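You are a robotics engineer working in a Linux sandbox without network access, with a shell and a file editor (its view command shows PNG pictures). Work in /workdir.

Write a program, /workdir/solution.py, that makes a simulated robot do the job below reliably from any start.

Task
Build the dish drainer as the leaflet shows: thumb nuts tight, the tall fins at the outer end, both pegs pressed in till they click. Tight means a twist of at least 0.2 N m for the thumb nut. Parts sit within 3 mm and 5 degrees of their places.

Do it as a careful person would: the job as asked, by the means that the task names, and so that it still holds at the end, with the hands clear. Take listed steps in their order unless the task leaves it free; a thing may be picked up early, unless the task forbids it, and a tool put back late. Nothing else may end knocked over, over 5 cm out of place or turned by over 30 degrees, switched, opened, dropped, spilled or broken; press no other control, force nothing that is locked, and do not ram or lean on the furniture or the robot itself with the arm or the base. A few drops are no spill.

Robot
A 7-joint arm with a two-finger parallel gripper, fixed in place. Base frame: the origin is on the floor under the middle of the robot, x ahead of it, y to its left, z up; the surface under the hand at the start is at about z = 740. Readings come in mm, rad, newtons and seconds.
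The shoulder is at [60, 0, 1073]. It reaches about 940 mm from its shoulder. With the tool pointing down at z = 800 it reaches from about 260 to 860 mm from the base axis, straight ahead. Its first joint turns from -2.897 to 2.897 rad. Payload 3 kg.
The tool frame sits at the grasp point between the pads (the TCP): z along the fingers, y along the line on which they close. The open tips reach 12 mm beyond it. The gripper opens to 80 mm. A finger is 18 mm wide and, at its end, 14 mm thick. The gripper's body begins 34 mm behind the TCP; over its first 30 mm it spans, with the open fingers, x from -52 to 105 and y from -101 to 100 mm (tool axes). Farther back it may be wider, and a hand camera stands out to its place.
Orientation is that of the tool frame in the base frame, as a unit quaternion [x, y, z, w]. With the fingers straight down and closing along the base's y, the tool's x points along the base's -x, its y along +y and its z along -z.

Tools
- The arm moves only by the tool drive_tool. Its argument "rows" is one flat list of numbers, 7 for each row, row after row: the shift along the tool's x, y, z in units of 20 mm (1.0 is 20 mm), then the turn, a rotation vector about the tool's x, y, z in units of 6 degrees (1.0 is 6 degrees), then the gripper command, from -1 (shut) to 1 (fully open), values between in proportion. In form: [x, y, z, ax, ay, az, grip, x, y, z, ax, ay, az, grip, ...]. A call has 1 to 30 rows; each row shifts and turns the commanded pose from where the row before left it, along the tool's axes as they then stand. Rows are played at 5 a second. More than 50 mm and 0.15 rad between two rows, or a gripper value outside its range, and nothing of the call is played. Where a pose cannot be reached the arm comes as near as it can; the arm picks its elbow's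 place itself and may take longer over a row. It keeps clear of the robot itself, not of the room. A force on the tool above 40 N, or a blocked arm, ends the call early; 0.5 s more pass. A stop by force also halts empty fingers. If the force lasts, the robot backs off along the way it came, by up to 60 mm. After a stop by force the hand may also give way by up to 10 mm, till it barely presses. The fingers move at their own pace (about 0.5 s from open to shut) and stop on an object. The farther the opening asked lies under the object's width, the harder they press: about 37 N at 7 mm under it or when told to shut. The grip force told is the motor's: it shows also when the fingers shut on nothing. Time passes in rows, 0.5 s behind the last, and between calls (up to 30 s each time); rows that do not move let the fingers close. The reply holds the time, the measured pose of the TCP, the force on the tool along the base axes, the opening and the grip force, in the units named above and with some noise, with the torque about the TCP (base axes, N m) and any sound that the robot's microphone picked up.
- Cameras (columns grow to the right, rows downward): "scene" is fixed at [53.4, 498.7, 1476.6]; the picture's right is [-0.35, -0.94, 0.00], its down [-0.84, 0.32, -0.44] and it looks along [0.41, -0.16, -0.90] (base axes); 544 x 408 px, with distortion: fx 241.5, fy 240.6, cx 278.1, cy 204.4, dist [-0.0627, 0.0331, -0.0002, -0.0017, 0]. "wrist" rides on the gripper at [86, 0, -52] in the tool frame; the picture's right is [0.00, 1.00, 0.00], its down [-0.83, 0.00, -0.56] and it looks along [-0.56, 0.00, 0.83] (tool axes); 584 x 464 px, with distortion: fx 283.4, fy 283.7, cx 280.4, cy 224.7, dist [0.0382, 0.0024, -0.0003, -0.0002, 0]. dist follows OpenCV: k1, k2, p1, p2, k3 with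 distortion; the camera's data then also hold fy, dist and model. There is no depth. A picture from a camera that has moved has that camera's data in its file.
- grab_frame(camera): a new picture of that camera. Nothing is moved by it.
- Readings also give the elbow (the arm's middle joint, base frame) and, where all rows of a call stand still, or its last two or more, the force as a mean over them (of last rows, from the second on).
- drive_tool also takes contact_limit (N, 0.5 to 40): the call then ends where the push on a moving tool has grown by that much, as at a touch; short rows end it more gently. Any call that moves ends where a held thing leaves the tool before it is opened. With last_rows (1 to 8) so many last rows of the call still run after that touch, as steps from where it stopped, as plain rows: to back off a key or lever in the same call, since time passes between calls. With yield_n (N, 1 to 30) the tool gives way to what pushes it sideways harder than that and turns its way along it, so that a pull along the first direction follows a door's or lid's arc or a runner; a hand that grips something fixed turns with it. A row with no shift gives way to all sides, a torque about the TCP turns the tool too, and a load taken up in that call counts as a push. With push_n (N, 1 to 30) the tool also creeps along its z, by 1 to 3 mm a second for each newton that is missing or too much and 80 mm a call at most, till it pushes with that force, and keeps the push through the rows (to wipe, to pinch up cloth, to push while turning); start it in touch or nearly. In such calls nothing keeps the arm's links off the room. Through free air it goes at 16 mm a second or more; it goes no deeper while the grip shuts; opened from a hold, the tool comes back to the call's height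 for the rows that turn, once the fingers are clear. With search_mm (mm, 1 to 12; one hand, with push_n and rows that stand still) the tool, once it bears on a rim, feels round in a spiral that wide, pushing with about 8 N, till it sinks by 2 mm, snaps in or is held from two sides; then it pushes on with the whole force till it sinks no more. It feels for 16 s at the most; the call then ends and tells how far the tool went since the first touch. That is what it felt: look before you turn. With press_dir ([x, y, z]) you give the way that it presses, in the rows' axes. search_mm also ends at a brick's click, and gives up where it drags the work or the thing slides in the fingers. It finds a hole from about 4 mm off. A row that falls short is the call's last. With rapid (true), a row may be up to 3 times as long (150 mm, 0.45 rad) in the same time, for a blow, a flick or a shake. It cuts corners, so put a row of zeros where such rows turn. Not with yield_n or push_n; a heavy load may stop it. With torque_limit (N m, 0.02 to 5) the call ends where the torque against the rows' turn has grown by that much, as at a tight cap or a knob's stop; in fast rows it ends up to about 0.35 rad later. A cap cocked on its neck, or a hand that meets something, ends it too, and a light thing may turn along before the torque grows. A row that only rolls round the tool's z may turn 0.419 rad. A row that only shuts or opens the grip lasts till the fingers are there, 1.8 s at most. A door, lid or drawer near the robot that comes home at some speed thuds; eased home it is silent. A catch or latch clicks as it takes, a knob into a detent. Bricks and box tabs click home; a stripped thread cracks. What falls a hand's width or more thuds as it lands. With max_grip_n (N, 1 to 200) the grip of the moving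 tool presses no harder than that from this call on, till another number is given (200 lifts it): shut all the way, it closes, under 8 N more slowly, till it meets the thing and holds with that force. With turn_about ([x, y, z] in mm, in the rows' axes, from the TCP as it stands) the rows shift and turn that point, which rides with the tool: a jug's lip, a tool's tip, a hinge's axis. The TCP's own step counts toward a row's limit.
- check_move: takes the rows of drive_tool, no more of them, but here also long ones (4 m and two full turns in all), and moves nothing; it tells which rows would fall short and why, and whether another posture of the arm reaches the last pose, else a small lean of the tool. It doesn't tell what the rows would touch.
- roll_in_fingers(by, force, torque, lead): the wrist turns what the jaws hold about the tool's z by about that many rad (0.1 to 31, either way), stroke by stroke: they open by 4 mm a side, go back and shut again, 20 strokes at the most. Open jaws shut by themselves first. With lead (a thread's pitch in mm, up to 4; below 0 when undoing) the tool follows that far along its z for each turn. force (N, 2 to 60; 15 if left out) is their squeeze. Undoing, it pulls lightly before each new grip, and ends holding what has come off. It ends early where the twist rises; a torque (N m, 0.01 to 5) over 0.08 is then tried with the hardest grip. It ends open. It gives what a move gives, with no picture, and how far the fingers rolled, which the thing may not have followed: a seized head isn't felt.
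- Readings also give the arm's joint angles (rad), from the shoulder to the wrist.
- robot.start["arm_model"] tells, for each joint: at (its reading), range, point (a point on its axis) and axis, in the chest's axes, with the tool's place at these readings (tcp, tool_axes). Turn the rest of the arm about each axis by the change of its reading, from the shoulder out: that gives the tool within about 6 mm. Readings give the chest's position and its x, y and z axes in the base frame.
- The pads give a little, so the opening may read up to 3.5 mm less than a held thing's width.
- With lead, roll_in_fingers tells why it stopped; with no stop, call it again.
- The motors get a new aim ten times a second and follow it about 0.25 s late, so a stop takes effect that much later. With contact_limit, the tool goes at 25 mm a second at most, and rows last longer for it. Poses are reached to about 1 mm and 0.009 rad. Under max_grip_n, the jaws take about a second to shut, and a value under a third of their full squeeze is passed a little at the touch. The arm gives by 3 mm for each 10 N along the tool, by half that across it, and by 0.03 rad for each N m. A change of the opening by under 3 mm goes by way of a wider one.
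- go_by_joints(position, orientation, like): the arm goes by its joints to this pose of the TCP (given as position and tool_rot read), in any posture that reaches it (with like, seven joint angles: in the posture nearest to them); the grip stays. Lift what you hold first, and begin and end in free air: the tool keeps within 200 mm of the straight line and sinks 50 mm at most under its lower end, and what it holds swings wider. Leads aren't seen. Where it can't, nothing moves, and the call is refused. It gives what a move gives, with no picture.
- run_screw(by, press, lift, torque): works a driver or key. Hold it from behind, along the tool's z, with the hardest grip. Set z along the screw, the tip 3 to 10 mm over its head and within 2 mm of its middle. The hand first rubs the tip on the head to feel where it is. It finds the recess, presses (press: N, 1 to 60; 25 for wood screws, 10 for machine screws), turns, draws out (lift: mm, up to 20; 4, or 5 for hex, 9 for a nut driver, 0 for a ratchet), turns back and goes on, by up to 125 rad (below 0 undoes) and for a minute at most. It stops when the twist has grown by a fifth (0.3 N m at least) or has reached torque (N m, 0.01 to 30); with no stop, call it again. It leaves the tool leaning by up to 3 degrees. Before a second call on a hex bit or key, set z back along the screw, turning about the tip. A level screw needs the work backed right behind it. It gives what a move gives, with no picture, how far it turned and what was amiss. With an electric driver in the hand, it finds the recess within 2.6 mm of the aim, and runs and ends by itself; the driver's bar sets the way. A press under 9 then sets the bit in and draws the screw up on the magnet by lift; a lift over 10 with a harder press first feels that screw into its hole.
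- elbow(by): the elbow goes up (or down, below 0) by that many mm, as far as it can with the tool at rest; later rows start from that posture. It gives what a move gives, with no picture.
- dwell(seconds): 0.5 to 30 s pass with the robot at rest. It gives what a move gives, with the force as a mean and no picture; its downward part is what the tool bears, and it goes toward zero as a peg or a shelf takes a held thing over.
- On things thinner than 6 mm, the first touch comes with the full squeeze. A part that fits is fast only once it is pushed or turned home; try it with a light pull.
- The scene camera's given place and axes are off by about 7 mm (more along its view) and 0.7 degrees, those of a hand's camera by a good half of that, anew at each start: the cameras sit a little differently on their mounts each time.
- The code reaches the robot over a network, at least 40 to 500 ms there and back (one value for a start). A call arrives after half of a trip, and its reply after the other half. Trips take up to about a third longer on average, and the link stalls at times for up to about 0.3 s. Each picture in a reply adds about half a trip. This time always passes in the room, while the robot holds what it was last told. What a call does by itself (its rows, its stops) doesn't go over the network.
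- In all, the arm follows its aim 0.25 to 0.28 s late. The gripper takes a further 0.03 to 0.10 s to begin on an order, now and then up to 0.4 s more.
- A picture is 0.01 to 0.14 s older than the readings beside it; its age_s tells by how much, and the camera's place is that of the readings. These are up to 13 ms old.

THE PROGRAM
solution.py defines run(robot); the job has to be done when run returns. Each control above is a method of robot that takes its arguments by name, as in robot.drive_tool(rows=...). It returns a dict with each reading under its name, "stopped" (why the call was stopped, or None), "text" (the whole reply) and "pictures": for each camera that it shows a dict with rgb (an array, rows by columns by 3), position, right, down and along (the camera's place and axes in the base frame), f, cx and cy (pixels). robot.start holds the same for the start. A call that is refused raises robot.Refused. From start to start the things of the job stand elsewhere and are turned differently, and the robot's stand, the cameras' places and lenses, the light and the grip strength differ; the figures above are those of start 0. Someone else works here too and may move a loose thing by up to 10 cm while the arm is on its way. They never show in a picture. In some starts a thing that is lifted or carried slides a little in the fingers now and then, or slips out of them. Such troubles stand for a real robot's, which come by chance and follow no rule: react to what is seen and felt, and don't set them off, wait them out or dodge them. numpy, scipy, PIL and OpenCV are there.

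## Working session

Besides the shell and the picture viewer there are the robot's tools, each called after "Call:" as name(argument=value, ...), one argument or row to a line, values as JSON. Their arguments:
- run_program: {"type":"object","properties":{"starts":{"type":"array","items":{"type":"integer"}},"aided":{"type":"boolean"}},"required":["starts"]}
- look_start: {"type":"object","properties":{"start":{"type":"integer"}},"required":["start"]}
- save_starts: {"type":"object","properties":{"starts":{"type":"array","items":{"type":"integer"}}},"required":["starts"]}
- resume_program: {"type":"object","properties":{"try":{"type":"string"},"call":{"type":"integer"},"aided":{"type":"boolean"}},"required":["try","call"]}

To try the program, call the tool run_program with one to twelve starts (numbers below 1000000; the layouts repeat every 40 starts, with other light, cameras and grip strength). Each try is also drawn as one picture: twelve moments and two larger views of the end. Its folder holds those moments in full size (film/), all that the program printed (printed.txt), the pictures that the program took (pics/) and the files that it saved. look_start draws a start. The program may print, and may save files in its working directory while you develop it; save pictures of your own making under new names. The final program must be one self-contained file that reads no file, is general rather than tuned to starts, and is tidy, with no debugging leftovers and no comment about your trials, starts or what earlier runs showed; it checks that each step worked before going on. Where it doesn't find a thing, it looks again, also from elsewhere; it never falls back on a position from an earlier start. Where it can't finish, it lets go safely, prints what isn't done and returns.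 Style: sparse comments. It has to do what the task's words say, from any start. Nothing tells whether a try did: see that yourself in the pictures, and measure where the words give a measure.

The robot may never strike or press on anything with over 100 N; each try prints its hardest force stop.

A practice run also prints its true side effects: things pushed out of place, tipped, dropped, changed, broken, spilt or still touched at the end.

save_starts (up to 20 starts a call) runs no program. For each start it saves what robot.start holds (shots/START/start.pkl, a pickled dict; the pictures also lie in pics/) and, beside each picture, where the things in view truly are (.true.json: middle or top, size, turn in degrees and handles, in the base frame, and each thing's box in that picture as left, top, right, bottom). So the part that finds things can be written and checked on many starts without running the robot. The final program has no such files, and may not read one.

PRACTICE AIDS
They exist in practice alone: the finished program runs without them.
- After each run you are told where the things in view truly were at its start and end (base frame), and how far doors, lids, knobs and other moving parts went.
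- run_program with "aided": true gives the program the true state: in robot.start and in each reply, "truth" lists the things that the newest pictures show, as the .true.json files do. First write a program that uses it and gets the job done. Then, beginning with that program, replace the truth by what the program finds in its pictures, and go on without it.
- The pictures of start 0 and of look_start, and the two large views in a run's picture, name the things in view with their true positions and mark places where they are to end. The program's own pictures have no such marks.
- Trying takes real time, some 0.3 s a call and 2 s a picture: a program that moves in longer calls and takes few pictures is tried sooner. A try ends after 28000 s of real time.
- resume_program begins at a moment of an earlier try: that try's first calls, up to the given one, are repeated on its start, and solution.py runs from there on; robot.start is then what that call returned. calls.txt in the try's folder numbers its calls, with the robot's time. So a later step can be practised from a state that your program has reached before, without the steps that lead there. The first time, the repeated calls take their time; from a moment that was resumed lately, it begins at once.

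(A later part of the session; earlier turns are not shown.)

```bash
cd /workdir && cat src/c_view.py src/d_scene.py
```

```text
def misfit(part, pose):
    """How far a part is from a pose, as a share of what is allowed."""
    turns = np.array([untwist(inv(pose @ twin) @ part.pose)[3:] for twin in twins(part.kind)])
    turn = norm(turns[:, :2] if part.kind in ROUND else turns, axis=1).min()
    return max(norm(part.middle - carry(pose, part.shape.middle)) / 3, turn / 5)


def ramp(value, low, high):
    return np.clip((value - low) / (high - low), 0, 1)


def sample(image, pixels, how=cv2.INTER_LINEAR):
    flat = pixels.reshape(-1, 2).astype(np.float32)
    grid = np.resize(flat, (len(flat) // 1024 + 1, 1024, 2))
    values = cv2.remap(image, grid, None, how, borderMode=cv2.BORDER_REPLICATE)
    depth = image.shape[2:]
    return values.reshape(-1, *depth)[:len(flat)].reshape(pixels.shape[:-1] + depth)


def edge_field(image, blur, strong):
    """Edge strength, up to one, along twice the edge's angle; clutter then sums to nothing."""
    image = cv2.GaussianBlur(image, (0, 0), 0.8)
    dx, dy = (cv2.Sobel(image, cv2.CV_32F, i, 1 - i) / 8 for i in (1, 0))
    field = np.dstack([(dx * dx - dy * dy).sum(2), 2 * (dx * dy).sum(2)])
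    field /= (dx * dx + dy * dy).sum(2)[..., None] + strong ** 2
    return cv2.GaussianBlur(field, (0, 0), blur)


def doubled(normals):
    return np.stack([normals[..., 0] ** 2 - normals[..., 1] ** 2,
                     2 * normals[..., 0] * normals[..., 1]], -1)


# The last rows of a wrist picture may show the gripper's body.
BODY_ROWS = 40


class View:
    """One wrist picture, with the poses of the tool, the fingers and what they carry."""

    def __init__(self, picture, width):
        axes = np.column_stack([picture[key] for key in ('right', 'down', 'along')])
        camera = rigid(Rotation.from_matrix(axes).as_matrix(), picture['position'])
        self.tool = camera @ inv(CAMERA_MOUNT)
        self.focus = np.array([picture['f'], picture.get('fy', picture['f'])])
        self.centre = np.array([picture['cx'], picture['cy']])
        self.lens = picture.get('dist', np.zeros(5))
        self.rgb = np.asarray(picture['rgb'], np.float32)[..., :3]
        self.size = np.array(self.rgb.shape[1::-1])
        self.smooth = cv2.GaussianBlur(255 * (self.rgb / 255) ** 1.6, (0, 0), 0.7)
        self.field = edge_field(self.rgb, 1.2, 5.0)
        self.fingers, self.carried = finger_shape(width), {}

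    def pixels(self, points):
        x, y = np.moveaxis(points[..., :2] / np.maximum(points[..., 2:], 1), -1, 0)
        k1, k2, p1, p2, k3 = self.lens
        r = np.minimum(x * x + y * y, 4)
        gain = 1 + r * (k1 + r * (k2 + r * k3))
        return self.centre + self.focus * np.stack(
            [x * gain + 2 * p1 * x * y + p2 * (r + 2 * x * x),
             y * gain + 2 * p2 * x * y + p1 * (r + 2 * y * y)], -1)

    def covers(self, points):
        pixels = self.pixels(points)
        inside = (pixels > 4) & (pixels < self.size - (5, BODY_ROWS))
        return inside.all(-1) & (points[..., 2] > 20)

    def free(self, mount):
        """A mask of the picture without its border and the fingers."""
        mask = np.zeros(self.size[::-1], np.float32)
        mask[5:-BODY_ROWS, 5:-5] = 1
        pixels = self.pixels(carry(inv(mount), self.fingers.skin)).clip(-2000, 2000)
        for finger in np.split(pixels.astype(np.int32), 2):
            cv2.fillConvexPoly(mask, cv2.convexHull(finger), 0)
        return cv2.erode(mask, np.ones((7, 7), np.uint8))

    def nearest_edges(self, pixels, normals, reach):
        """How far along each normal the likeliest edge lies, and how strong it is."""
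        steps = np.arange(-reach - 1.5, reach + 1.51, 0.5)
        lines = pixels[:, None] + steps[:, None] * normals[:, None]
        sideways = (normals[:, ::-1] * (-1, 1))[:, None]
        profile = sum(sample(self.smooth, lines + k * sideways, cv2.INTER_CUBIC) for k in (-1, 0, 1))
        slope = norm(profile[:, 4:] - profile[:, :-4], axis=2) / 6
        before, here, after, steps = slope[:, :-2], slope[:, 1:-1], slope[:, 2:], steps[3:-3]
        merit = np.sqrt(here) * np.exp(-(steps / reach) ** 2) * (here >= before) * (here > after)
        best = np.arange(len(pixels)), merit.argmax(1)
        bend = np.minimum(before[best] - 2 * here[best] + after[best], -1e-6)
        found = merit[best] > 0
        offsets = steps[best[1]] + 0.25 * (before[best] - after[best]) / bend * found
        return offsets, here[best] * found


ON_TABLE = np.array([10.0, 10.0, 0.2, 0.05, 0.05, 8.0])
# Ways to slip in the fingers: the sag, the spans to search, the play of the fit, and a penalty.
SLIPS = ((0, (0, 0, 0), (0.4, 0.4, 0.6), 0.0), (0, (0, 0, 0), (2, 2, 3), 0.05),
         (7, (0, 7, 0), (0.4, 2, 0.6), 0.1), (0, (0, 0, 30), (0.4, 0.4, 3), 0.08),
         (0, (10, 12, 14), (2, 2, 3), 0.17))


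class Scene:
    """The parts as far as they are known, and the means to measure them in pictures."""

    def __init__(self):
        self.parts = []
        self.mount = CAMERA_MOUNT.copy()
        self.table, self.border = TABLE, None
        self.tint = np.ones(3)

    def of(self, kind):
        return [part for part in self.parts if part.kind == kind]

    def loose(self, kind):
        return [part for part in self.of(kind) if part.seat is None]

    def lacks(self, kind):
        return len(self.of(kind)) < STOCK[kind]

    def load_of(self, tray):
        return [part for part in self.parts if part.kind in ENGAGE and part.seat is None
                and (abs(carry(inv(tray.pose), part.middle)) < tray.shape.high)[:2].all()]

    def balance(self, views):
        """Takes the grey table top as the neutral colour."""
        rgb = np.vstack([view.rgb[view.size[1] // 3::4, ::4].reshape(-1, 3) for view in views])
        grey = (np.ptp(rgb, axis=1) < 0.25 * rgb.max(1)) & (abs(rgb.mean(1) - 90) < 45)
        self.tint = np.median(rgb[grey] / rgb[grey].mean(1, keepdims=True), axis=0)

    def shade(self, rgb, colour):
        """How much like the named colour these pixels are, from 0 to 1."""
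        red, green, blue = np.moveaxis(rgb / self.tint.astype(np.float32) + 3, -1, 0)
        warmth = (red - blue) / (red + blue)
        wood, teal = ramp(warmth, 0.16, 0.25), ramp((green - red) / (green + red), 0.06, 0.14)
        if colour in ('wood', 'teal'):
            return wood if colour == 'wood' else teal
        return (1 - wood) * (1 - teal) * (ramp(green, 110, 145) if colour == 'pale'
                                          else ramp(warmth, 0.09, 0.05))

    def in_sight(self, points, view, own=None):
        camera = view.tool @ self.mount
        seen = view.covers(carry(inv(camera), points))
        screens = [(view.fingers, view.tool, 1.5)]
        screens += [(part.shape, view.carried.get(part, part.pose), 0.3)
                    for part in self.parts if part is not own]
        screens += [(own.shape, own.pose, -0.3)] if own else []
        for shape, pose, grow in screens:
            if seen.any():
                back = inv(pose)
                seen[seen] = ~shape.hides(carry(back, points[seen]), carry(back, camera[:3, 3]), grow)
        return seen

    def outline(self, part, view):
        """The part's visible edge points: in the room, in the picture, and their normals there."""
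        camera = view.tool @ self.mount
        points, tangents = part.shape.edges(carry(inv(part.pose), camera[:3, 3]))
        points, tangents = carry(part.pose, points), tangents @ part.pose[:3, :3].T
        local = carry(inv(camera), points)
        pixels = view.pixels(local)
        along = view.pixels(local + 0.5 * tangents @ camera[:3, :3]) - pixels
        length = norm(along, axis=1)
        keep = self.in_sight(points, view, part) & (length * local[:, 2] > 0.12 * view.focus[0])
        return points[keep], pixels[keep], along[keep, ::-1] * (-1, 1) / length[keep, None]

    def search(self, part, views, pivot, spans, count=9):
        """Moves the part to the best of a grid of poses around the pivot."""
        grid = np.array(list(itertools.product(
            *[np.linspace(-span, span, count) if span else [0.0] for span in spans])))
        turns = Rotation.from_rotvec(grid[:, 3:], degrees=True).as_matrix()
        merit = np.zeros(len(grid))
        for view in views:
            points, _, normals = self.outline(part, view)
            skip = len(points) // 150 + 1
            moved = carry(inv(pivot), points[::skip]) @ turns.transpose(0, 2, 1) + grid[:, None, :3]
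            pixels = view.pixels(carry(inv(view.tool @ self.mount) @ pivot, moved))
            merit += skip * (sample(view.field, pixels) * doubled(normals[::skip])).sum((1, 2))
        best = grid[np.argmax(merit - 1e-3 * norm(grid, axis=1))]
        part.pose = pivot @ twist(best) @ inv(pivot) @ part.pose

    def fit(self, part, views, pivot, spread, reaches=(4, 3, 2, 2), calibrate=False):
        """Draws the model onto the edges in the pictures; may correct the camera's mount too."""
        first, mount = part.pose, self.mount
        stiffness = 1 / np.r_[spread, [10, 10, 10, 1, 1, 1] if calibrate else [1e-4] * 6] ** 2
        change = np.zeros(12)
        for reach in reaches:
            slopes, misses, weights = [np.zeros((0, 12))], [[]], [[]]
            for view in views:
                points, pixels, normals = self.outline(part, view)
                if not len(points):
                    continue
                offsets, strength = view.nearest_edges(pixels, normals, reach)
                camera = view.tool @ self.mount
                local = carry(inv(camera), points)
                pull = np.column_stack([((view.pixels(local + 0.1 * axis) - pixels) * normals).sum(1)
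                                        for axis in np.eye(3)]) / 0.1
                push = pull @ camera[:3, :3].T @ pivot[:3, :3]
                lever = carry(inv(pivot), points) - change[:3]
                slopes.append(np.c_[push, np.radians(np.cross(lever, push)),
                                    -pull, -np.radians(np.cross(local, pull))])
                misses.append(offsets)
                weights.append(ramp(strength, 2, 12))
            slopes, misses, weights = map(np.concatenate, (slopes, misses, weights))
            step = np.zeros(12)
            for width in np.geomspace(reach, max(0.5, reach / 5), 10):
                trust = weights / (1 + ((slopes @ step - misses) / width) ** 2) ** 2
                step = np.linalg.solve(slopes.T @ (slopes * trust[:, None]) + np.diag(stiffness),
                                       slopes.T @ (trust * misses) - stiffness * change)
            change += step
            part.pose = pivot @ twist(change[:6]) @ inv(pivot) @ first
            self.mount = mount @ twist(change[6:])

    def support(self, part, views):
        """The share of the part's visible edge points that the pictures bear out, and their number."""
        hits = total = 0
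        for view in views:
            _, pixels, normals = self.outline(part, view)
            if len(pixels):
                offsets, strength = view.nearest_edges(pixels, normals, 2)
                aligned = (sample(view.field, pixels) * doubled(normals)).sum(1) > 0.05
                hits += np.sum((abs(offsets) < 1.3) & (strength > 2.5) & aligned)
                total += len(pixels)
        return hits / max(total, 1), total

    def hue(self, part, views):
        """How far the part's visible surface has the colours it should have, from 0 to 1."""
        shape, skip = part.shape, len(part.shape.skin) // 300 + 1
        paint, inner = shape.paint[::skip], shape.inner[::skip]
        shades = {colour: [] for colour in set(paint) - {'any'}}
        for view in views:
            seen = self.in_sight(part.skin[::skip], view, part)
            rgb = sample(view.rgb, view.pixels(carry(inv(view.tool @ self.mount) @ part.pose, inner)))
            for colour, found in shades.items():
                found.extend(self.shade(rgb[seen & (paint == colour)], colour))
        weights = [min(len(found), 20) + 1e-6 for found in shades.values()]
        return np.average([np.mean(found or 0) for found in shades.values()], weights=weights)

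    def likeness(self, part, views):
        share, count = self.support(part, views)
        return share * ramp(self.hue(part, views), 0.15, 0.6) * ramp(count, 0, 16)

    def best_views(self, part, views, count=4):
        def worth(view):
            distance = norm((view.tool @ self.mount)[:3, 3] - part.middle)
            return len(self.outline(part, view)[0]) / distance
        return sorted(views, key=worth, reverse=True)[:count]

    def settle(self, part, views, span=6.0, turn=3.0):
        """Fits a part that is roughly placed on level ground, and tells how well it is seen."""
        views = self.best_views(part, views)
        pivot = frame(*part.middle)
        self.search(part, views, pivot, (span, span, 0, 0, 0, turn * (part.kind not in ROUND)))
        self.fit(part, views, pivot, ON_TABLE * (1, 1, 1, 1, 1, 0.01 if part.kind in ROUND else 1))
        return self.likeness(part, views)

    def refine(self, part, views):
        """Fits a part that is known well; it is moved to other edges only for a clearly better match."""
        start, trials = part.pose, []
        for span, penalty in ((0, 0.0), (4, 0.05)):
            part.pose = start
            trials.append((self.settle(part, views, span, span / 2) - penalty, part.pose))
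        if part.kind in SLOTTED and start[2, 2] > 0.9:
            part.pose, sideways = start, 16.0 * (part.kind == 'peg')
            self.search(part, views, start, (0, 0, 0, sideways, 16, 0), 25)
            self.fit(part, views, start, (1, 1, 0.3, 0.1 + sideways / 4, 4, 0.5))
            trials.append((self.likeness(part, views) - 0.12, part.pose))
        likeness, part.pose = max(trials, key=lambda trial: trial[0])
        return likeness

    def fit_seated(self, part, views, seat):
        """Fits a part that should be in its seat, where a fin may have stuck leaning or on one foot."""
        part.pose, fin = seat, part.kind in FIN_HEIGHTS
        self.fit(part, views, seat, (1, 1, 1, 0.3, 3 if fin else 0.3, 0.3), (6, 4, 3, 2))
        trials = [(self.likeness(part, views), part.pose)]
        for height, roll, span in ((3, 0, 3), (5.3, 6.5, 1), (5.3, -6.5, 1), (10.7, 0, 1)) if fin else ():
            part.pose, pivot = seat @ frame(z=height, roll=roll), seat @ frame(z=19)
            self.search(part, views, pivot, (0, 0, span, 0, 12, 0), 13)
            self.fit(part, views, pivot, (0.6, 1, 1, 0.6, 2, 0.3))
            trials.append((self.likeness(part, views) - 0.03, part.pose))
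        likeness, part.pose = max(trials, key=lambda trial: trial[0])
        return likeness

    def fit_held(self, part, view):
        """Fits a part in the fingers; the simplest slip that explains the picture is preferred."""
        start, tool, trials = part.pose, view.tool, []
        plumb = tool @ frame(pitch=heading(-tool[2, 2::-2]))
        askew = 1.0 if part.kind == 'peg' else 0.2
        for sag, (x, z, swing), (loose_x, loose_z, loose_swing), penalty in SLIPS:
            part.pose = shifted(start, sag * plumb[:3, 2])
            self.search(part, [view], plumb, (x, 0, z, 0, swing, 0), 21 if x else 41)
            self.fit(part, [view], plumb, (loose_x, 0.15, loose_z, askew, loose_swing, 0.2))
            trials.append((self.support(part, [view])[0] - penalty, part.pose))
        _, part.pose = max(trials, key=lambda trial: trial[0])
        note('  in hand', ' '.join('%.2f' % t[0] for t in trials), untwist(inv(tool) @ part.pose @ inv(start) @ tool).round(1))  #dbg

    def overlaps(self, part):
        points = carry(part.pose, part.shape.inner[::3])
        inside = np.zeros(len(points), bool)
        for other in self.parts:
            local = carry(inv(other.pose), points)
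            for planes in other.shape.solids:
                inside |= (local @ planes[:, :3].T + planes[:, 3]).max(1) < 0.5
        return inside.mean() > 0.2

    def is_reversed(self, holder, views):
        """Whether the holder's ends are mixed up: the open one shows light and shade, the base is plain."""
        votes = 0.0
        for view, (z, sign) in itertools.product(views, ((83, -1), (-1, 1))):
            points = carry(holder.pose, [(x, y, z) for x in range(-40, 41, 5) for y in range(-20, 21, 5)])
            camera, seen = view.tool @ self.mount, self.in_sight(points, view, holder)
            if seen.mean() > 0.3:
                grey = sample(view.rgb, view.pixels(carry(inv(camera), points[seen]))).mean(1)
                facing = abs(unit(camera[:3, 3] - points.mean(0)) @ holder.pose[:3, 2])
                votes += sign * facing * np.clip(grey.std() / grey.mean() - 0.12, -0.1, 0.1)
        return votes > 0
```

```bash
cd /workdir && python3 build.py dev && export OMP_NUM_THREADS=1 && D=runs/031_start139 && python3 tmp/ov.py tmp/o.png 3 1.0 $D/p0021.pkl $D/p0023.pkl $D/p0029.pkl $D/p0075.pkl $D/p0077.pkl $D/p0083.pkl && RAW=1 python3 tmp/ov.py tmp/o2.png 3 1.0 $D/p0021.pkl $D/p0023.pkl $D/p0029.pkl $D/p0075.pkl $D/p0077.pkl $D/p0083.pkl; cat tmp/lib.py; cat src/y_dev.py src/x_common.py
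```

```text
import glob,pickle,time,sys,os
_src=''.join(open(f).read() for f in sorted(glob.glob('/workdir/src/[a-w]_*.py')))
open('/workdir/tmp/_all.py','w').write(_src)
exec(compile(_src,'/workdir/tmp/_all.py','exec'))
np.set_printoptions(suppress=True,precision=2,linewidth=200)
def note(*a): print(*a) if 'QUIET' not in os.environ else 0
exec(open('/workdir/src/x_common.py').read())
def load(f):
    o=pickle.load(open(f,'rb')); v=View(o['pictures']['wrist'],o['grip_width']); v.o=o; return v
STARTS=(0,1,3,4,8,10,12,22,24,30,32,38)
def survey(s): return [load(f'/workdir/runs/009_start{s}/{n}.pkl') for n in 'v0 v1 v2 v3 v4 v5 c0 c1 c2 c3'.split()]
def truths(views):
    seen={}
    for v in views:
        for t in v.o.get('truth',[]): seen[(t['name'],tuple(t['centre']))]=t
    return list(seen.values())
GT=pickle.load(open('/workdir/tmp/gt.pkl','rb'))
def gt_scene(s):
    sc=Scene(); sc.mount=GT[s][0].copy(); sc.parts=[Part(k,p) for k,p in GT[s][1]]; sc.table=sc.of('slab')[0].pose[2,3]-17; return sc
import pickle,traceback,time
np.set_printoptions(suppress=True,precision=1,linewidth=200)
SPY=None
def note(*a): print('%4.0f'%(SPY.last['time_s'] if SPY else 0),*[round(float(x),2) if isinstance(x,(float,np.floating)) else x for x in a],file=LOG,flush=True)
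LOG=open('log.txt','w') if 'lib' not in globals().get('__mode__','') else None
class Spy:
    def __init__(s,robot):
        global SPY; SPY=s
        s.r=robot; s.start=robot.start; s.Refused=robot.Refused; s.n=0; s.last=robot.start; s.truth=robot.start.get('truth',[])
    def __getattr__(s,name):
        f=getattr(s.r,name)
        def call(**kw):
            o=f(**kw); s.n+=1
            if 'position' in o: s.last=o
            if 'truth' in o: s.truth=o['truth']
            if o.get('stopped') and not any(w in o['stopped'] for w in('as much as was asked','torque grew','left the tool','it sank')): note('  WARN STOP',name,{k:v for k,v in kw.items() if k!='rows'},o['stopped'][:160],o['force'])
            if o.get('heard'): note('  HEARD',o['heard'])
            s.reply=o
            return o
        return call
_look=Hand.look
def look(self):
    v=_look(self); r=self.arm.robot; n=r.n
    o={**r.last,**r.reply,'mount':self.scene.mount,'tint':self.scene.tint,'parts':[(p.kind,p.pose,p.seat) for p in self.scene.parts],'held':self.scene.parts.index(self.held) if self.held else None}
    pickle.dump(o,open('p%04d.pkl'%n,'wb')); note('  [p%04d]'%n)
    return v
Hand.look=look
_run=run
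def run(robot):
    try: _run(robot)
    except Exception: note(traceback.format_exc()); print(traceback.format_exc()[-600:])
    note('END')
KINDS={'drainer slab':'slab','notched rail':'rail','tall plate fin':'tall fin','short plate fin':'short fin','cutlery holder':'holder','cutlery divider':'divider','drying peg':'peg','thumb nut':'nut','peg holder':'stand','fin holder':'rack'}
def true_parts(things):
    out=[]
    for t in things:
        k=KINDS.get(t['name'])
        if k: out.append(Part(k,frame(t['centre'][0],t['centre'][1],t['foot_top_z'][0]+(17 if k=='slab' else 0),t.get('yaw',0))))
    return out
def overlay(scene,view,parts=None,k=2):
    im=cv2.resize(view.rgb[:,:,::-1].astype(np.uint8),None,fx=k,fy=k,interpolation=cv2.INTER_CUBIC)
    for part in (scene.parts if parts is None else parts):
        _,px,n=scene.outline(part,view)
        if not len(px): continue
        off,st=view.nearest_edges(px,n,2)
        for p,o,s in zip(px,off,st):
            cv2.circle(im,tuple(int(a) for a in np.round((p*k+(k-1)/2)*16)),10*k,(0,255,0) if abs(o)<1 and s>2.5 else (255,0,255),-1,cv2.LINE_AA,4)
    return im[::-1,::-1].copy()
```

View /workdir/tmp/o.png

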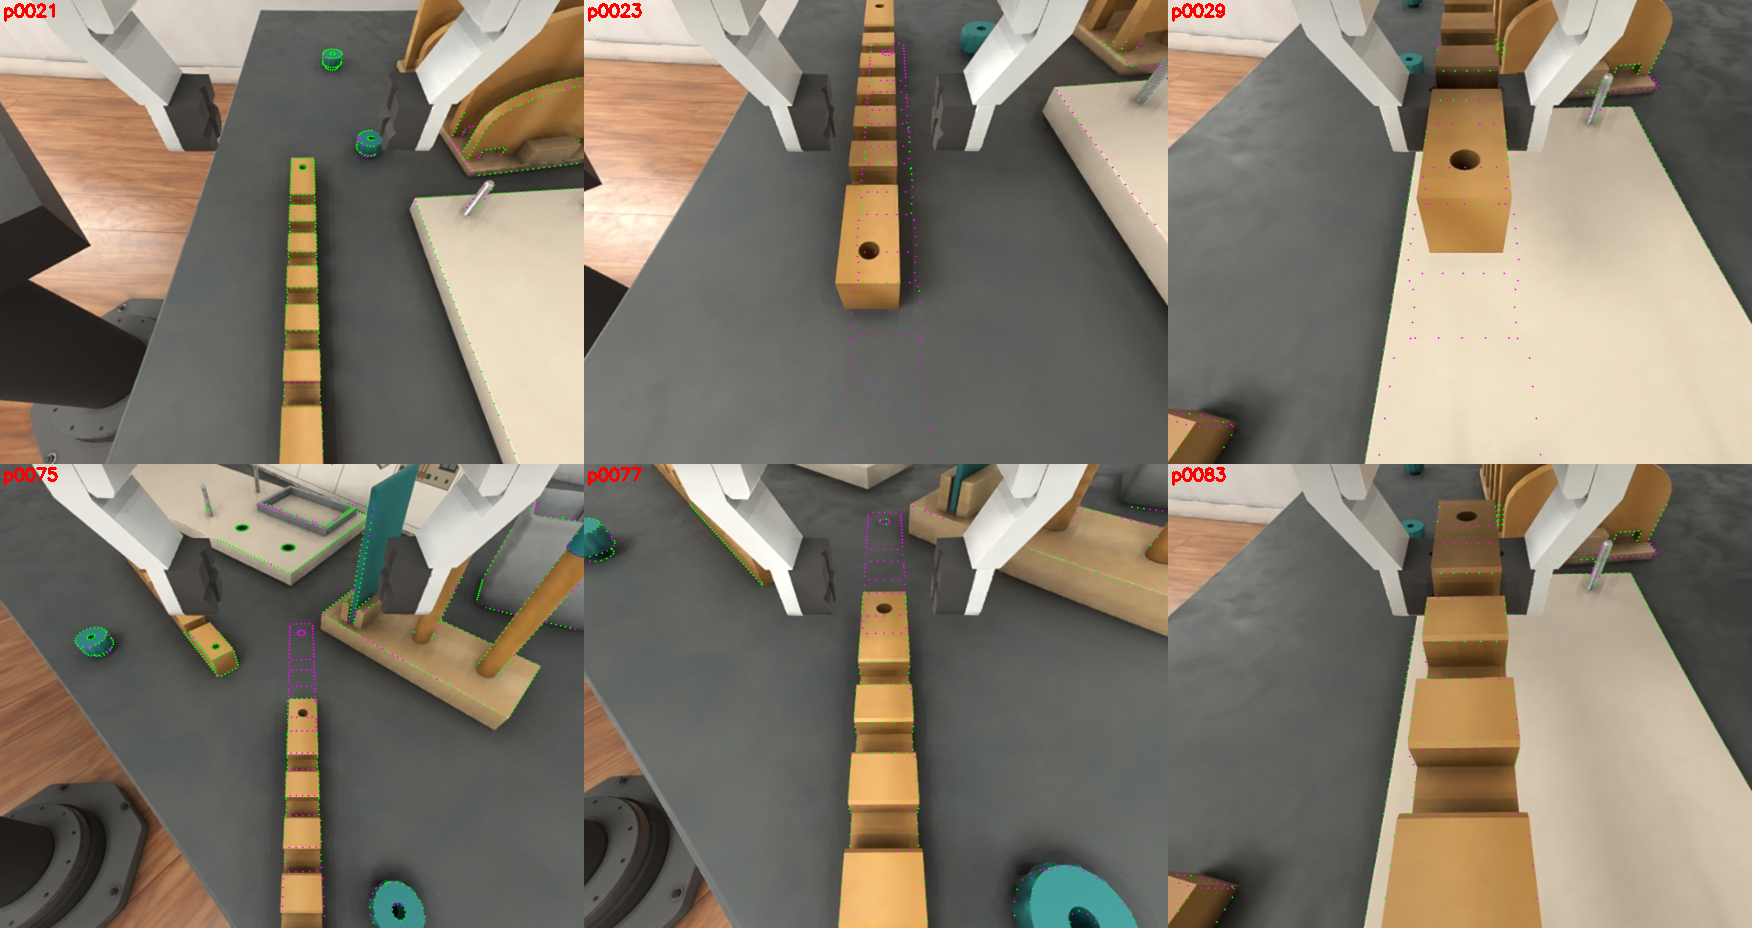

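```bash
cd /workdir && cat src/e_find.py src/e_later.py
```

```text
LIKE = 0.4


def loaded_rack():
    """The shape by which the rack is first spotted from above."""
    shape = Shape('wood')
    shape.block(-110, 110, -68, 68, 0, 8)
    for x, side, height in itertools.product(RACK_SLOTS, (-5, 5), FIN_HEIGHTS.values()):
        shape.line((x + side, -25, height + 7), (x + side, 25, height + 7))
    return shape


def plan_of(shape, rest):
    """Layers of level edges with their normals, and points inside and just outside the outline."""
    eye = carry(inv(rest), 5000 * UP)
    points, tangents = shape.edges(eye)
    seen = ~shape.hides(points + 1.5 * eye / norm(eye), eye, 0.6)
    points, tangents = carry(rest, points), tangents @ rest[:3, :3].T
    seen &= abs(tangents[:, 2]) < 0.25
    layers, total = [], seen.sum()
    while seen.any():
        layer = seen & (points[:, 2] > points[seen, 2].max() - 5)
        if layer.sum() > 0.2 * total:
            layers.append((points[layer, 2].mean(), points[layer, :2], tangents[layer, 1::-1] * (-1, 1)))
        seen &= ~layer
    flat = carry(rest, shape.skin)[:, :2]
    hull = cv2.convexHull(flat.astype(np.float32))
    spans = [spaced(low - 9, high + 9, 2.5) for low, high in zip(flat.min(0), flat.max(0))]
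    grid = np.array(list(itertools.product(*spans)))
    depth = np.array([cv2.pointPolygonTest(hull, tuple(point), True) for point in grid])
    return layers, grid[(depth > 1) & (depth < 25)], grid[(depth < -3) & (depth > -9)]


def level_map(scene, views, grid, height, colour, blur):
    """Edges and colour on a level plane, averaged over the views."""
    points = np.dstack([grid, np.full(grid.shape[:2], height)])
    total, weight = np.zeros((*grid.shape[:2], 3), np.float32), np.full(grid.shape[:2], 0.4)
    for view in views:
        local = carry(inv(view.tool @ scene.mount), points).astype(np.float32)
        pixels = view.pixels(local).astype(np.float32)
        rgb = cv2.remap(view.rgb, pixels, None, cv2.INTER_LINEAR, borderMode=cv2.BORDER_REPLICATE)
        free = cv2.remap(view.free(scene.mount), pixels, None, cv2.INTER_NEAREST)
        free *= (local[..., 2] > 20) * np.minimum(1, 450 / norm(local, axis=2)) ** 2
        total += np.dstack([edge_field(rgb, blur, 6.0), scene.shade(rgb, colour)]) * free[..., None]
        weight += free
    return (total / weight[..., None]).astype(np.float32)


def likely_places(scene, views, kind, centre, reach):
    """Poses within reach of the centre at which such a part may lie, the likeliest first."""
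    shape, rest = loaded_rack() if kind == 'rack' else SHAPES[kind], resting(kind)
    layers, inside, outside = plan_of(shape, rest)
    radius = norm(outside, axis=1).max()
    cell = max(2.5, radius / 45)
    half, size = int(radius / cell) + 2, int(reach / cell)
    steps = cell * np.arange(-size - half, size + half + 1)
    grid = np.dstack(np.meshgrid(centre[0] + steps, centre[1] + steps))
    maps = [level_map(scene, views, grid, scene.table + z, shape.colour, 0.8) for z, _, _ in layers]
    count = sum(len(points) for _, points, _ in layers)
    best, turns = np.full((2 * size + 1,) * 2, -9.0), np.zeros((2 * size + 1,) * 2)
    even = np.allclose(inside.mean(0), 0, atol=2) and kind not in ('slab', 'stand')
    for yaw in [0] if kind in ROUND else np.arange(0, 180 if even else 360, min(10, 100 * cell / radius)):
        turn = frame(yaw=yaw)[:2, :2].T

        def cells(points):
            return tuple(np.round(points @ turn / cell + half).astype(int).T[::-1])

        merit = 0
        for (_, points, normals), image in zip(layers, maps):
            kernel = np.zeros((2 * half + 1, 2 * half + 1, 3), np.float32)
            np.add.at(kernel[..., :2], cells(points), 2 * doubled(normals @ turn) / count)
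            if image is maps[-1] and shape.colour != 'grey':
                np.add.at(kernel[..., 2], cells(inside), 1 / len(inside))
                np.add.at(kernel[..., 2], cells(outside), -0.8 / len(outside))
            merit = merit + cv2.matchTemplate(image, kernel, cv2.TM_CCORR)
        turns[merit > best] = yaw
        best = np.maximum(best, merit)
    while best.max() > 0.12:
        row, column = map(int, np.unravel_index(best.argmax(), best.shape))
        yield frame(*grid[row + half, column + half], scene.table, turns[row, column]) @ rest, best.max()
        cv2.circle(best, (column, row), int(14 / cell) + 1, -9.0, -1)


def spot(scene, views, kind, centre, reach):
    """Adds missing parts of a kind that lie within reach of the centre to the scene."""
    def keep(likeness, part, enough):
        if scene.lacks(kind) and likeness > enough and not scene.overlaps(part):
            scene.parts.append(part)
            note('  found', kind, part.middle, '%.2f' % likeness)  #dbg
            return True
        return False

    doubtful = []
    for pose, _ in itertools.islice(likely_places(scene, views, kind, centre, reach), 40):
        part = Part(kind, pose)
        if not scene.overlaps(part):
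            likeness = scene.settle(part, views)
            if not keep(likeness, part, 0.7):
                doubtful.append((likeness, part))
        if not scene.lacks(kind) or len(doubtful) == 5:
            break
    for likeness, part in sorted(doubtful, key=lambda pair: -pair[0]):
        keep(likeness, part, LIKE)


def spot_slab(scene, views):
    """Finds the slab roughly; it is checked in one picture, as the camera is not calibrated yet."""
    best, most = None, LIKE
    places = likely_places(scene, views, 'slab', (350, 200), 700)
    for (pose, _), yaw in itertools.product(itertools.islice(places, 2), (0, 180)):
        slab = Part('slab', pose @ frame(yaw=yaw))
        view = scene.best_views(slab, views, 1)
        scene.search(slab, view, slab.pose, (12, 12, 9, 0, 0, 2), 7)
        scene.fit(slab, view, slab.pose, (10, 10, 10, 0.7, 0.7, 3), (5, 4, 3, 2))
        likeness = scene.likeness(slab, view)
        if likeness > most:
            best, most = Part('slab', frame(*slab.pose[:2, 3], pose[2, 3], heading(slab.pose[:3, 0]))), likeness
    return best


def calibrate(scene, slab, views):
    """Measures the slab together with how the camera really sits on its mount."""
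    start, trials = slab.pose, []
    for depth in (0, -7, 7):
        slab.pose, scene.mount = start, CAMERA_MOUNT @ frame(z=depth)
        for reaches, height in (((12, 10, 8, 6, 4), 0.1), ((6, 4, 3, 2, 2), 5)):
            scene.fit(slab, views, slab.pose, (10, 10, height, 0.01, 0.01, 5), reaches, calibrate=True)
        trials.append((scene.likeness(slab, views), slab.pose, scene.mount))
    likeness, slab.pose, scene.mount = max(trials, key=lambda trial: trial[0])
    scene.table = slab.pose[2, 3] - SLAB_THICKNESS
    return likeness


def spot_leaflet(scene, views, slab):
    """Finds the leaflet, which leans back somewhere beyond the slab."""
    out = slab.pose[:3, 1] * np.sign(slab.pose[:2, 1] @ slab.pose[:2, 3])
    base = frame(*slab.middle[:2], scene.table, heading(out))
    poses = np.array([base @ frame(x, y, 0, yaw) for x, y, yaw in itertools.product(
        range(84, 270, 8), range(-240, 241, 12), range(-24, 25, 3))])
    merit = np.zeros(len(poses))
    for margin in (-7, 7):
        edge = 211 + margin
        points = carry(LEAFLET, [(0, y, -margin) for y in spaced(-200, 200, 50)]
                       + [(0, y, z) for y in (-edge, edge) for z in spaced(10, 200, 40)])
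        points = points @ poses[:, :3, :3].transpose(0, 2, 1) + poses[:, None, :3, 3]
        for view in views:
            local = carry(inv(view.tool @ scene.mount), points)
            free = view.free(scene.mount) * (scene.shade(view.rgb, 'pale') - 0.5)
            merit -= margin * (sample(free, view.pixels(local)) * (local[..., 2] > 20)).sum(1)
    leaflet = Part('leaflet', poses[merit.argmax()])
    scene.settle(leaflet, views, 10)
    return leaflet


def spot_fins(scene, views, centre, reach):
    """Finds the rack, and tells the fins in its slots by their height."""
    for pose, _ in itertools.islice(likely_places(scene, views, 'rack', centre, reach), 4):
        rack = Part('rack', pose)
        if scene.overlaps(rack):
            continue
        close = scene.best_views(rack, views, 6)
        fins = [Part('short fin', pose @ frame(x, 0, 8)) for x in RACK_SLOTS]
        scene.parts += [rack] + fins
        for span in (8, 2):
            seen = []
            for fin, x in zip(fins, RACK_SLOTS):
                trials = []
                for kind in FIN_HEIGHTS:
                    fin.kind, fin.shape, fin.pose = kind, SHAPES[kind], rack.pose @ frame(x, 0, 8)
                    trials.append((scene.settle(fin, close, span, span / 4), kind, fin.pose))
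                # A short fin's outline lies partly on a tall one's, but not the other way round.
                likeness, fin.kind, fin.pose = max(
                    trials, key=lambda trial: trial[0] + 0.1 * (trial[1] == 'tall fin'))
                fin.shape = SHAPES[fin.kind]
                if likeness > 0.55:
                    seen.append((fin, untwist(inv(rack.pose) @ fin.pose @ frame(-x, 0, -8))))
            if seen:
                rack.pose = rack.pose @ twist(np.median([offset for _, offset in seen], axis=0))
        del scene.parts[-7:]
        note('  rack', rack.middle, [fin.kind[0] for fin, _ in seen])  #dbg
        if seen or scene.settle(rack, close) > 0.7:
            scene.parts += [rack] + [fin for fin, _ in seen]
            return


def fill_stand(scene, views, stand, ways_round):
    """Finds the missing parts that are in the stand, which also tell which way round it is."""
    known, start, trials = scene.parts, stand.pose, []
    for yaw in ways_round:
        scene.parts, stand.pose, merit = list(known), start @ frame(yaw=yaw), 0.0
        for kind, x, z in STAND_SLOTS:
            part = Part(kind, stand.pose @ frame(x, 0, z))
            if scene.lacks(kind) and all(norm((other.pose - part.pose)[:3, 3]) > 8 for other in scene.of(kind)):
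                likeness = scene.refine(part, scene.best_views(part, views))
                note('  slot', kind, part.middle, part.pose[2, :3] * 10, '%.2f' % likeness)  #dbg
                if likeness > 0.5:
                    scene.parts.append(part)
                    merit += likeness
        trials.append((merit + scene.likeness(stand, scene.best_views(stand, views)), stand.pose, scene.parts))
    _, stand.pose, scene.parts = max(trials, key=lambda trial: trial[0])


def is_gone(scene, part, views):
    """Whether the pictures show the part's place well, and the part is not there."""
    views = scene.best_views(part, views, 2)
    if max(scene.in_sight(part.skin[::3], view, part).mean() for view in views) < 0.15:
        return False
    pose = part.pose
    if scene.likeness(part, views) > 0.45:
        return False
    likeness = scene.refine(part, views)
    if likeness < 0.6:
        part.pose = pose
    return likeness < 0.4


def take_stock(scene, views, centre, reach):
    """Looks for the parts that are missing from the scene."""
    if scene.lacks('rack'):
        spot_fins(scene, views, centre, reach)
    ways_round = (0, 180) if scene.lacks('stand') else (0,)
    if scene.lacks('stand'):
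        spot(scene, views, 'stand', centre, reach)
    for stand in scene.of('stand'):
        fill_stand(scene, views, stand, ways_round)
    for kind in ('holder', 'rail', 'nut'):
        if scene.lacks(kind):
            spot(scene, views, kind, centre, reach)




class Clues:
    """The edges and the colours in some pictures that the known parts do not account for."""

    def __init__(self, scene, views, colours):
        self.views, self.cameras, self.maps = views, [], []
        for view in views:
            camera, free = inv(view.tool @ scene.mount), view.free(scene.mount)
            edges, fresh = free.copy(), {colour: np.ones_like(free) for colour in colours}
            for part in scene.parts:
                for pixel in scene.outline(part, view)[1]:
                    cv2.circle(edges, tuple(map(round, pixel)), 3, 0, -1)
                skin = carry(camera, part.skin)
                hull = view.pixels(skin[view.covers(skin)]).astype(np.int32)
                for colour in colours:
                    if len(hull) and (part.shape.colour == colour or part.kind == 'leaflet'):
                        cv2.fillConvexPoly(fresh[colour], cv2.convexHull(hull), 0.7)
            shades = [(scene.shade(view.rgb, colour) * fresh[colour] - 0.5) * free for colour in colours]
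            self.maps.append(np.dstack([view.field * edges[..., None], *shades]).astype(np.float32))
            self.cameras.append(camera.astype(np.float32))

    def match(self, poses, marks, blur):
        """How well the marks of a part fit in each of the poses."""
        points, tangents, layers = np.float32(marks[:, :3].T), np.float32(marks[:, 3:6].T), marks[:, 6]
        painted, merit = np.flatnonzero(layers), np.zeros(len(poses))
        for view, camera, image in zip(self.views, self.cameras, self.maps):
            image = cv2.GaussianBlur(image, (0, 0), blur)
            image[..., :2] *= np.hypot(blur, 1.8) / 2
            for first in range(0, len(poses), 2000):
                local = camera @ np.float32(poses[first:first + 2000])
                at, way = local[:, :3, :3] @ points + local[:, :3, 3:], local[:, :3, :3] @ tangents
                found = sample(image, view.pixels(at.transpose(0, 2, 1)))
                dx, dy = (way[:, i] - at[:, i] * way[:, 2] / np.maximum(at[:, 2], 1) for i in (0, 1))
                edge = found[..., 0] * (dy * dy - dx * dx) - found[..., 1] * 2 * dx * dy
                edge = np.minimum(edge / (dx * dx + dy * dy + 0.1), 0.8)[:, layers == 0]
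                colour = found[:, painted, layers[painted].astype(int)]
                merit[first:first + 2000] += edge.mean(1) + 0.5 * colour.mean(1)
        return merit / len(self.views)


def marks_of(shape, rest, colours, random):
    """Points that show from above, each with the direction of its edge or the layer of its colour."""
    eye = carry(inv(rest), 5000 * UP)
    groups = [(*shape.edges(eye), 0, 44)]
    for layer, colour in enumerate(colours, 2):
        points = shape.skin[shape.paint == colour]
        groups.append((points, 0 * points, layer, 14))
    marks = []
    for points, tangents, layer, count in groups:
        seen = ~shape.hides(points + 1.5 * unit(eye), eye, -0.3) & (abs(tangents @ rest[2, :3]) < 0.9)
        marks.append(random.permutation(np.c_[points, tangents, np.full(len(points), layer)][seen])[:count])
    return np.vstack(marks)


def twists(sixes):
    poses = np.tile(np.eye(4), (len(sixes), 1, 1))
    poses[:, :3, :3] = Rotation.from_rotvec(sixes[:, 3:], degrees=True).as_matrix()
    poses[:, :3, 3] = sixes[:, :3]
    return poses


def scatter(scene, shape, rest, centre, reach, random):
    """Random poses around the centre in which a part lies on the table or on other things."""
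    count = int(np.clip(3 * reach ** 2, 12000, 120000))
    lean = random.normal(0, 18, (count, 2)) * (random.random((count, 1)) < 0.6)
    place = centre[:2] + random.uniform(-reach, reach, (count, 2))
    poses = (twists(np.c_[place, np.zeros((count, 3)), random.uniform(0, 360, count)])
             @ twists(np.c_[np.zeros((count, 3)), lean, np.zeros(count)]) @ rest)
    ground = np.full((400, 400), scene.table)

    def cells(points):
        return tuple(np.moveaxis(((points[..., :2] - centre[:2]) / 5 + 200).astype(int).clip(0, 399), -1, 0))

    for part in scene.parts:
        np.maximum.at(ground, cells(part.skin), part.skin[:, 2])
    points = random.permutation(shape.skin)[:40] @ poses[:, :3, :3].transpose(0, 2, 1) + poses[:, None, :3, 3]
    lifts = np.sort(ground[cells(points)] - points[..., 2], axis=1)
    poses[:, 2, 3] += lifts[np.arange(count), random.choice([-1, -1, -3, -10], count)].clip(
        scene.table - points[..., 2].min(1))
    return poses


def unlike(poses, merit, shape, count):
    """The best poses, at most one of each bunch of similar ones."""
    order = np.argsort(-merit)[:50 * count]
    middles = poses[order, :3, :3] @ shape.middle + poses[order, :3, 3]
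    keys = np.c_[middles[:, :2] / 16, 1.4 * poses[order, :3, 2]].round()
    return poses[order[np.sort(np.unique(keys, axis=0, return_index=True)[1])[:count]]]


def climb(clues, poses, shape, marks, random):
    """Improves each pose by ever smaller random changes; returns the poses and their merits."""
    middle = frame(*shape.middle)
    levers = [norm(np.cross(marks[:, :3] - middle[:3, 3], axis), axis=1).mean() for axis in np.eye(3)]
    scale = np.r_[1, 1, 1, np.minimum(np.degrees(1 / np.array(levers)), 3)]
    for size in np.geomspace(5, 0.7, 16):
        changes = random.normal(0, size, (len(poses), 28, 6)) * (random.random((len(poses), 28, 6)) < 0.5)
        changes[:, 0] = 0
        moves = middle @ twists(changes.reshape(-1, 6) * scale) @ inv(middle)
        trials = np.repeat(poses, 28, axis=0) @ moves
        merit = clues.match(trials, marks, size).reshape(-1, 28)
        poses = trials[28 * np.arange(len(poses)) + merit.argmax(1)]
    return poses, merit.max(1)


def straighten(scene, part):
    """Levels a part that all but lies flat, and turns a round one so that its y axis is level."""
    axis = part.pose[:3, 2]
    if part.kind in ROUND:
        level = unit(cross(UP, axis + 1e-6))
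        part.pose = rigid(np.c_[cross(level, axis), level, axis], part.pose[:3, 3])
    up = part.pose[2, :3] * (abs(part.pose[2, :3]) == abs(part.pose[2, :3]).max())
    up = part.pose[:3, :3] @ unit(up)
    pivot = frame(*part.middle)
    pose = pivot @ twist(np.r_[0, 0, 0, unit(cross(up, UP)) * angle(up, UP)]) @ inv(pivot) @ part.pose
    skin = carry(pose, part.shape.skin)
    if norm(skin - part.skin, axis=1).max() < 1.8:
        height = skin[:, 2].min() - scene.table
        part.pose = shifted(pose, -height * (height < 2.5) * UP)


def spot_fallen(scene, views, kind, centre, reach):
    """The best match for a part that may lie anyhow, and how well it is seen."""
    shape, random = SHAPES[kind], np.random.default_rng(len(views) + reach)
    colours = sorted(set(shape.paint) - {'any'})
    clues = Clues(scene, views, colours)
    best, most = (None, 0.0), 0.0
    for pitch, roll in RESTS[kind]:
        if min(pitch, roll) < 0:
            continue
        rest = resting(kind, pitch, roll)
        marks = marks_of(shape, rest, colours, random)
        poses = scatter(scene, shape, rest, centre, reach, random)
        poses = unlike(poses, clues.match(poses, marks, 5.0), shape, 100)
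        for pose in unlike(*climb(clues, poses, shape, marks, random), shape, 5):
            part = Part(kind, pose)
            scene.fit(part, views, frame(*part.middle), (4, 4, 4, 6, 6, 6), (5, 4, 3, 2, 2))
            if part.skin[:, 2].min() < scene.table - 4 or scene.overlaps(part):
                continue
            if kind == 'holder' and scene.is_reversed(part, views):
                part.pose = part.pose @ frame(z=82, roll=180)
            likeness = scene.likeness(part, views)
            merit = likeness * (0.3 + clues.match(part.pose[None], marks, 1.5)[0])
            note('   guess', kind, pitch, roll, part.middle.round(), part.pose[2, :3].round(2) * 10, '%.2f %.2f' % (likeness, merit)) if 'V' in globals() else 0  #dbg
            if merit > most:
                best, most = (part, likeness), merit
    if best[0]:
        straighten(scene, best[0])
        note('  fallen', kind, best[0].middle.round(), 'up', best[0].pose[2, :3].round(2) * 10, '%.2f %.2f' % (best[1], most))  #dbg
    return best
```

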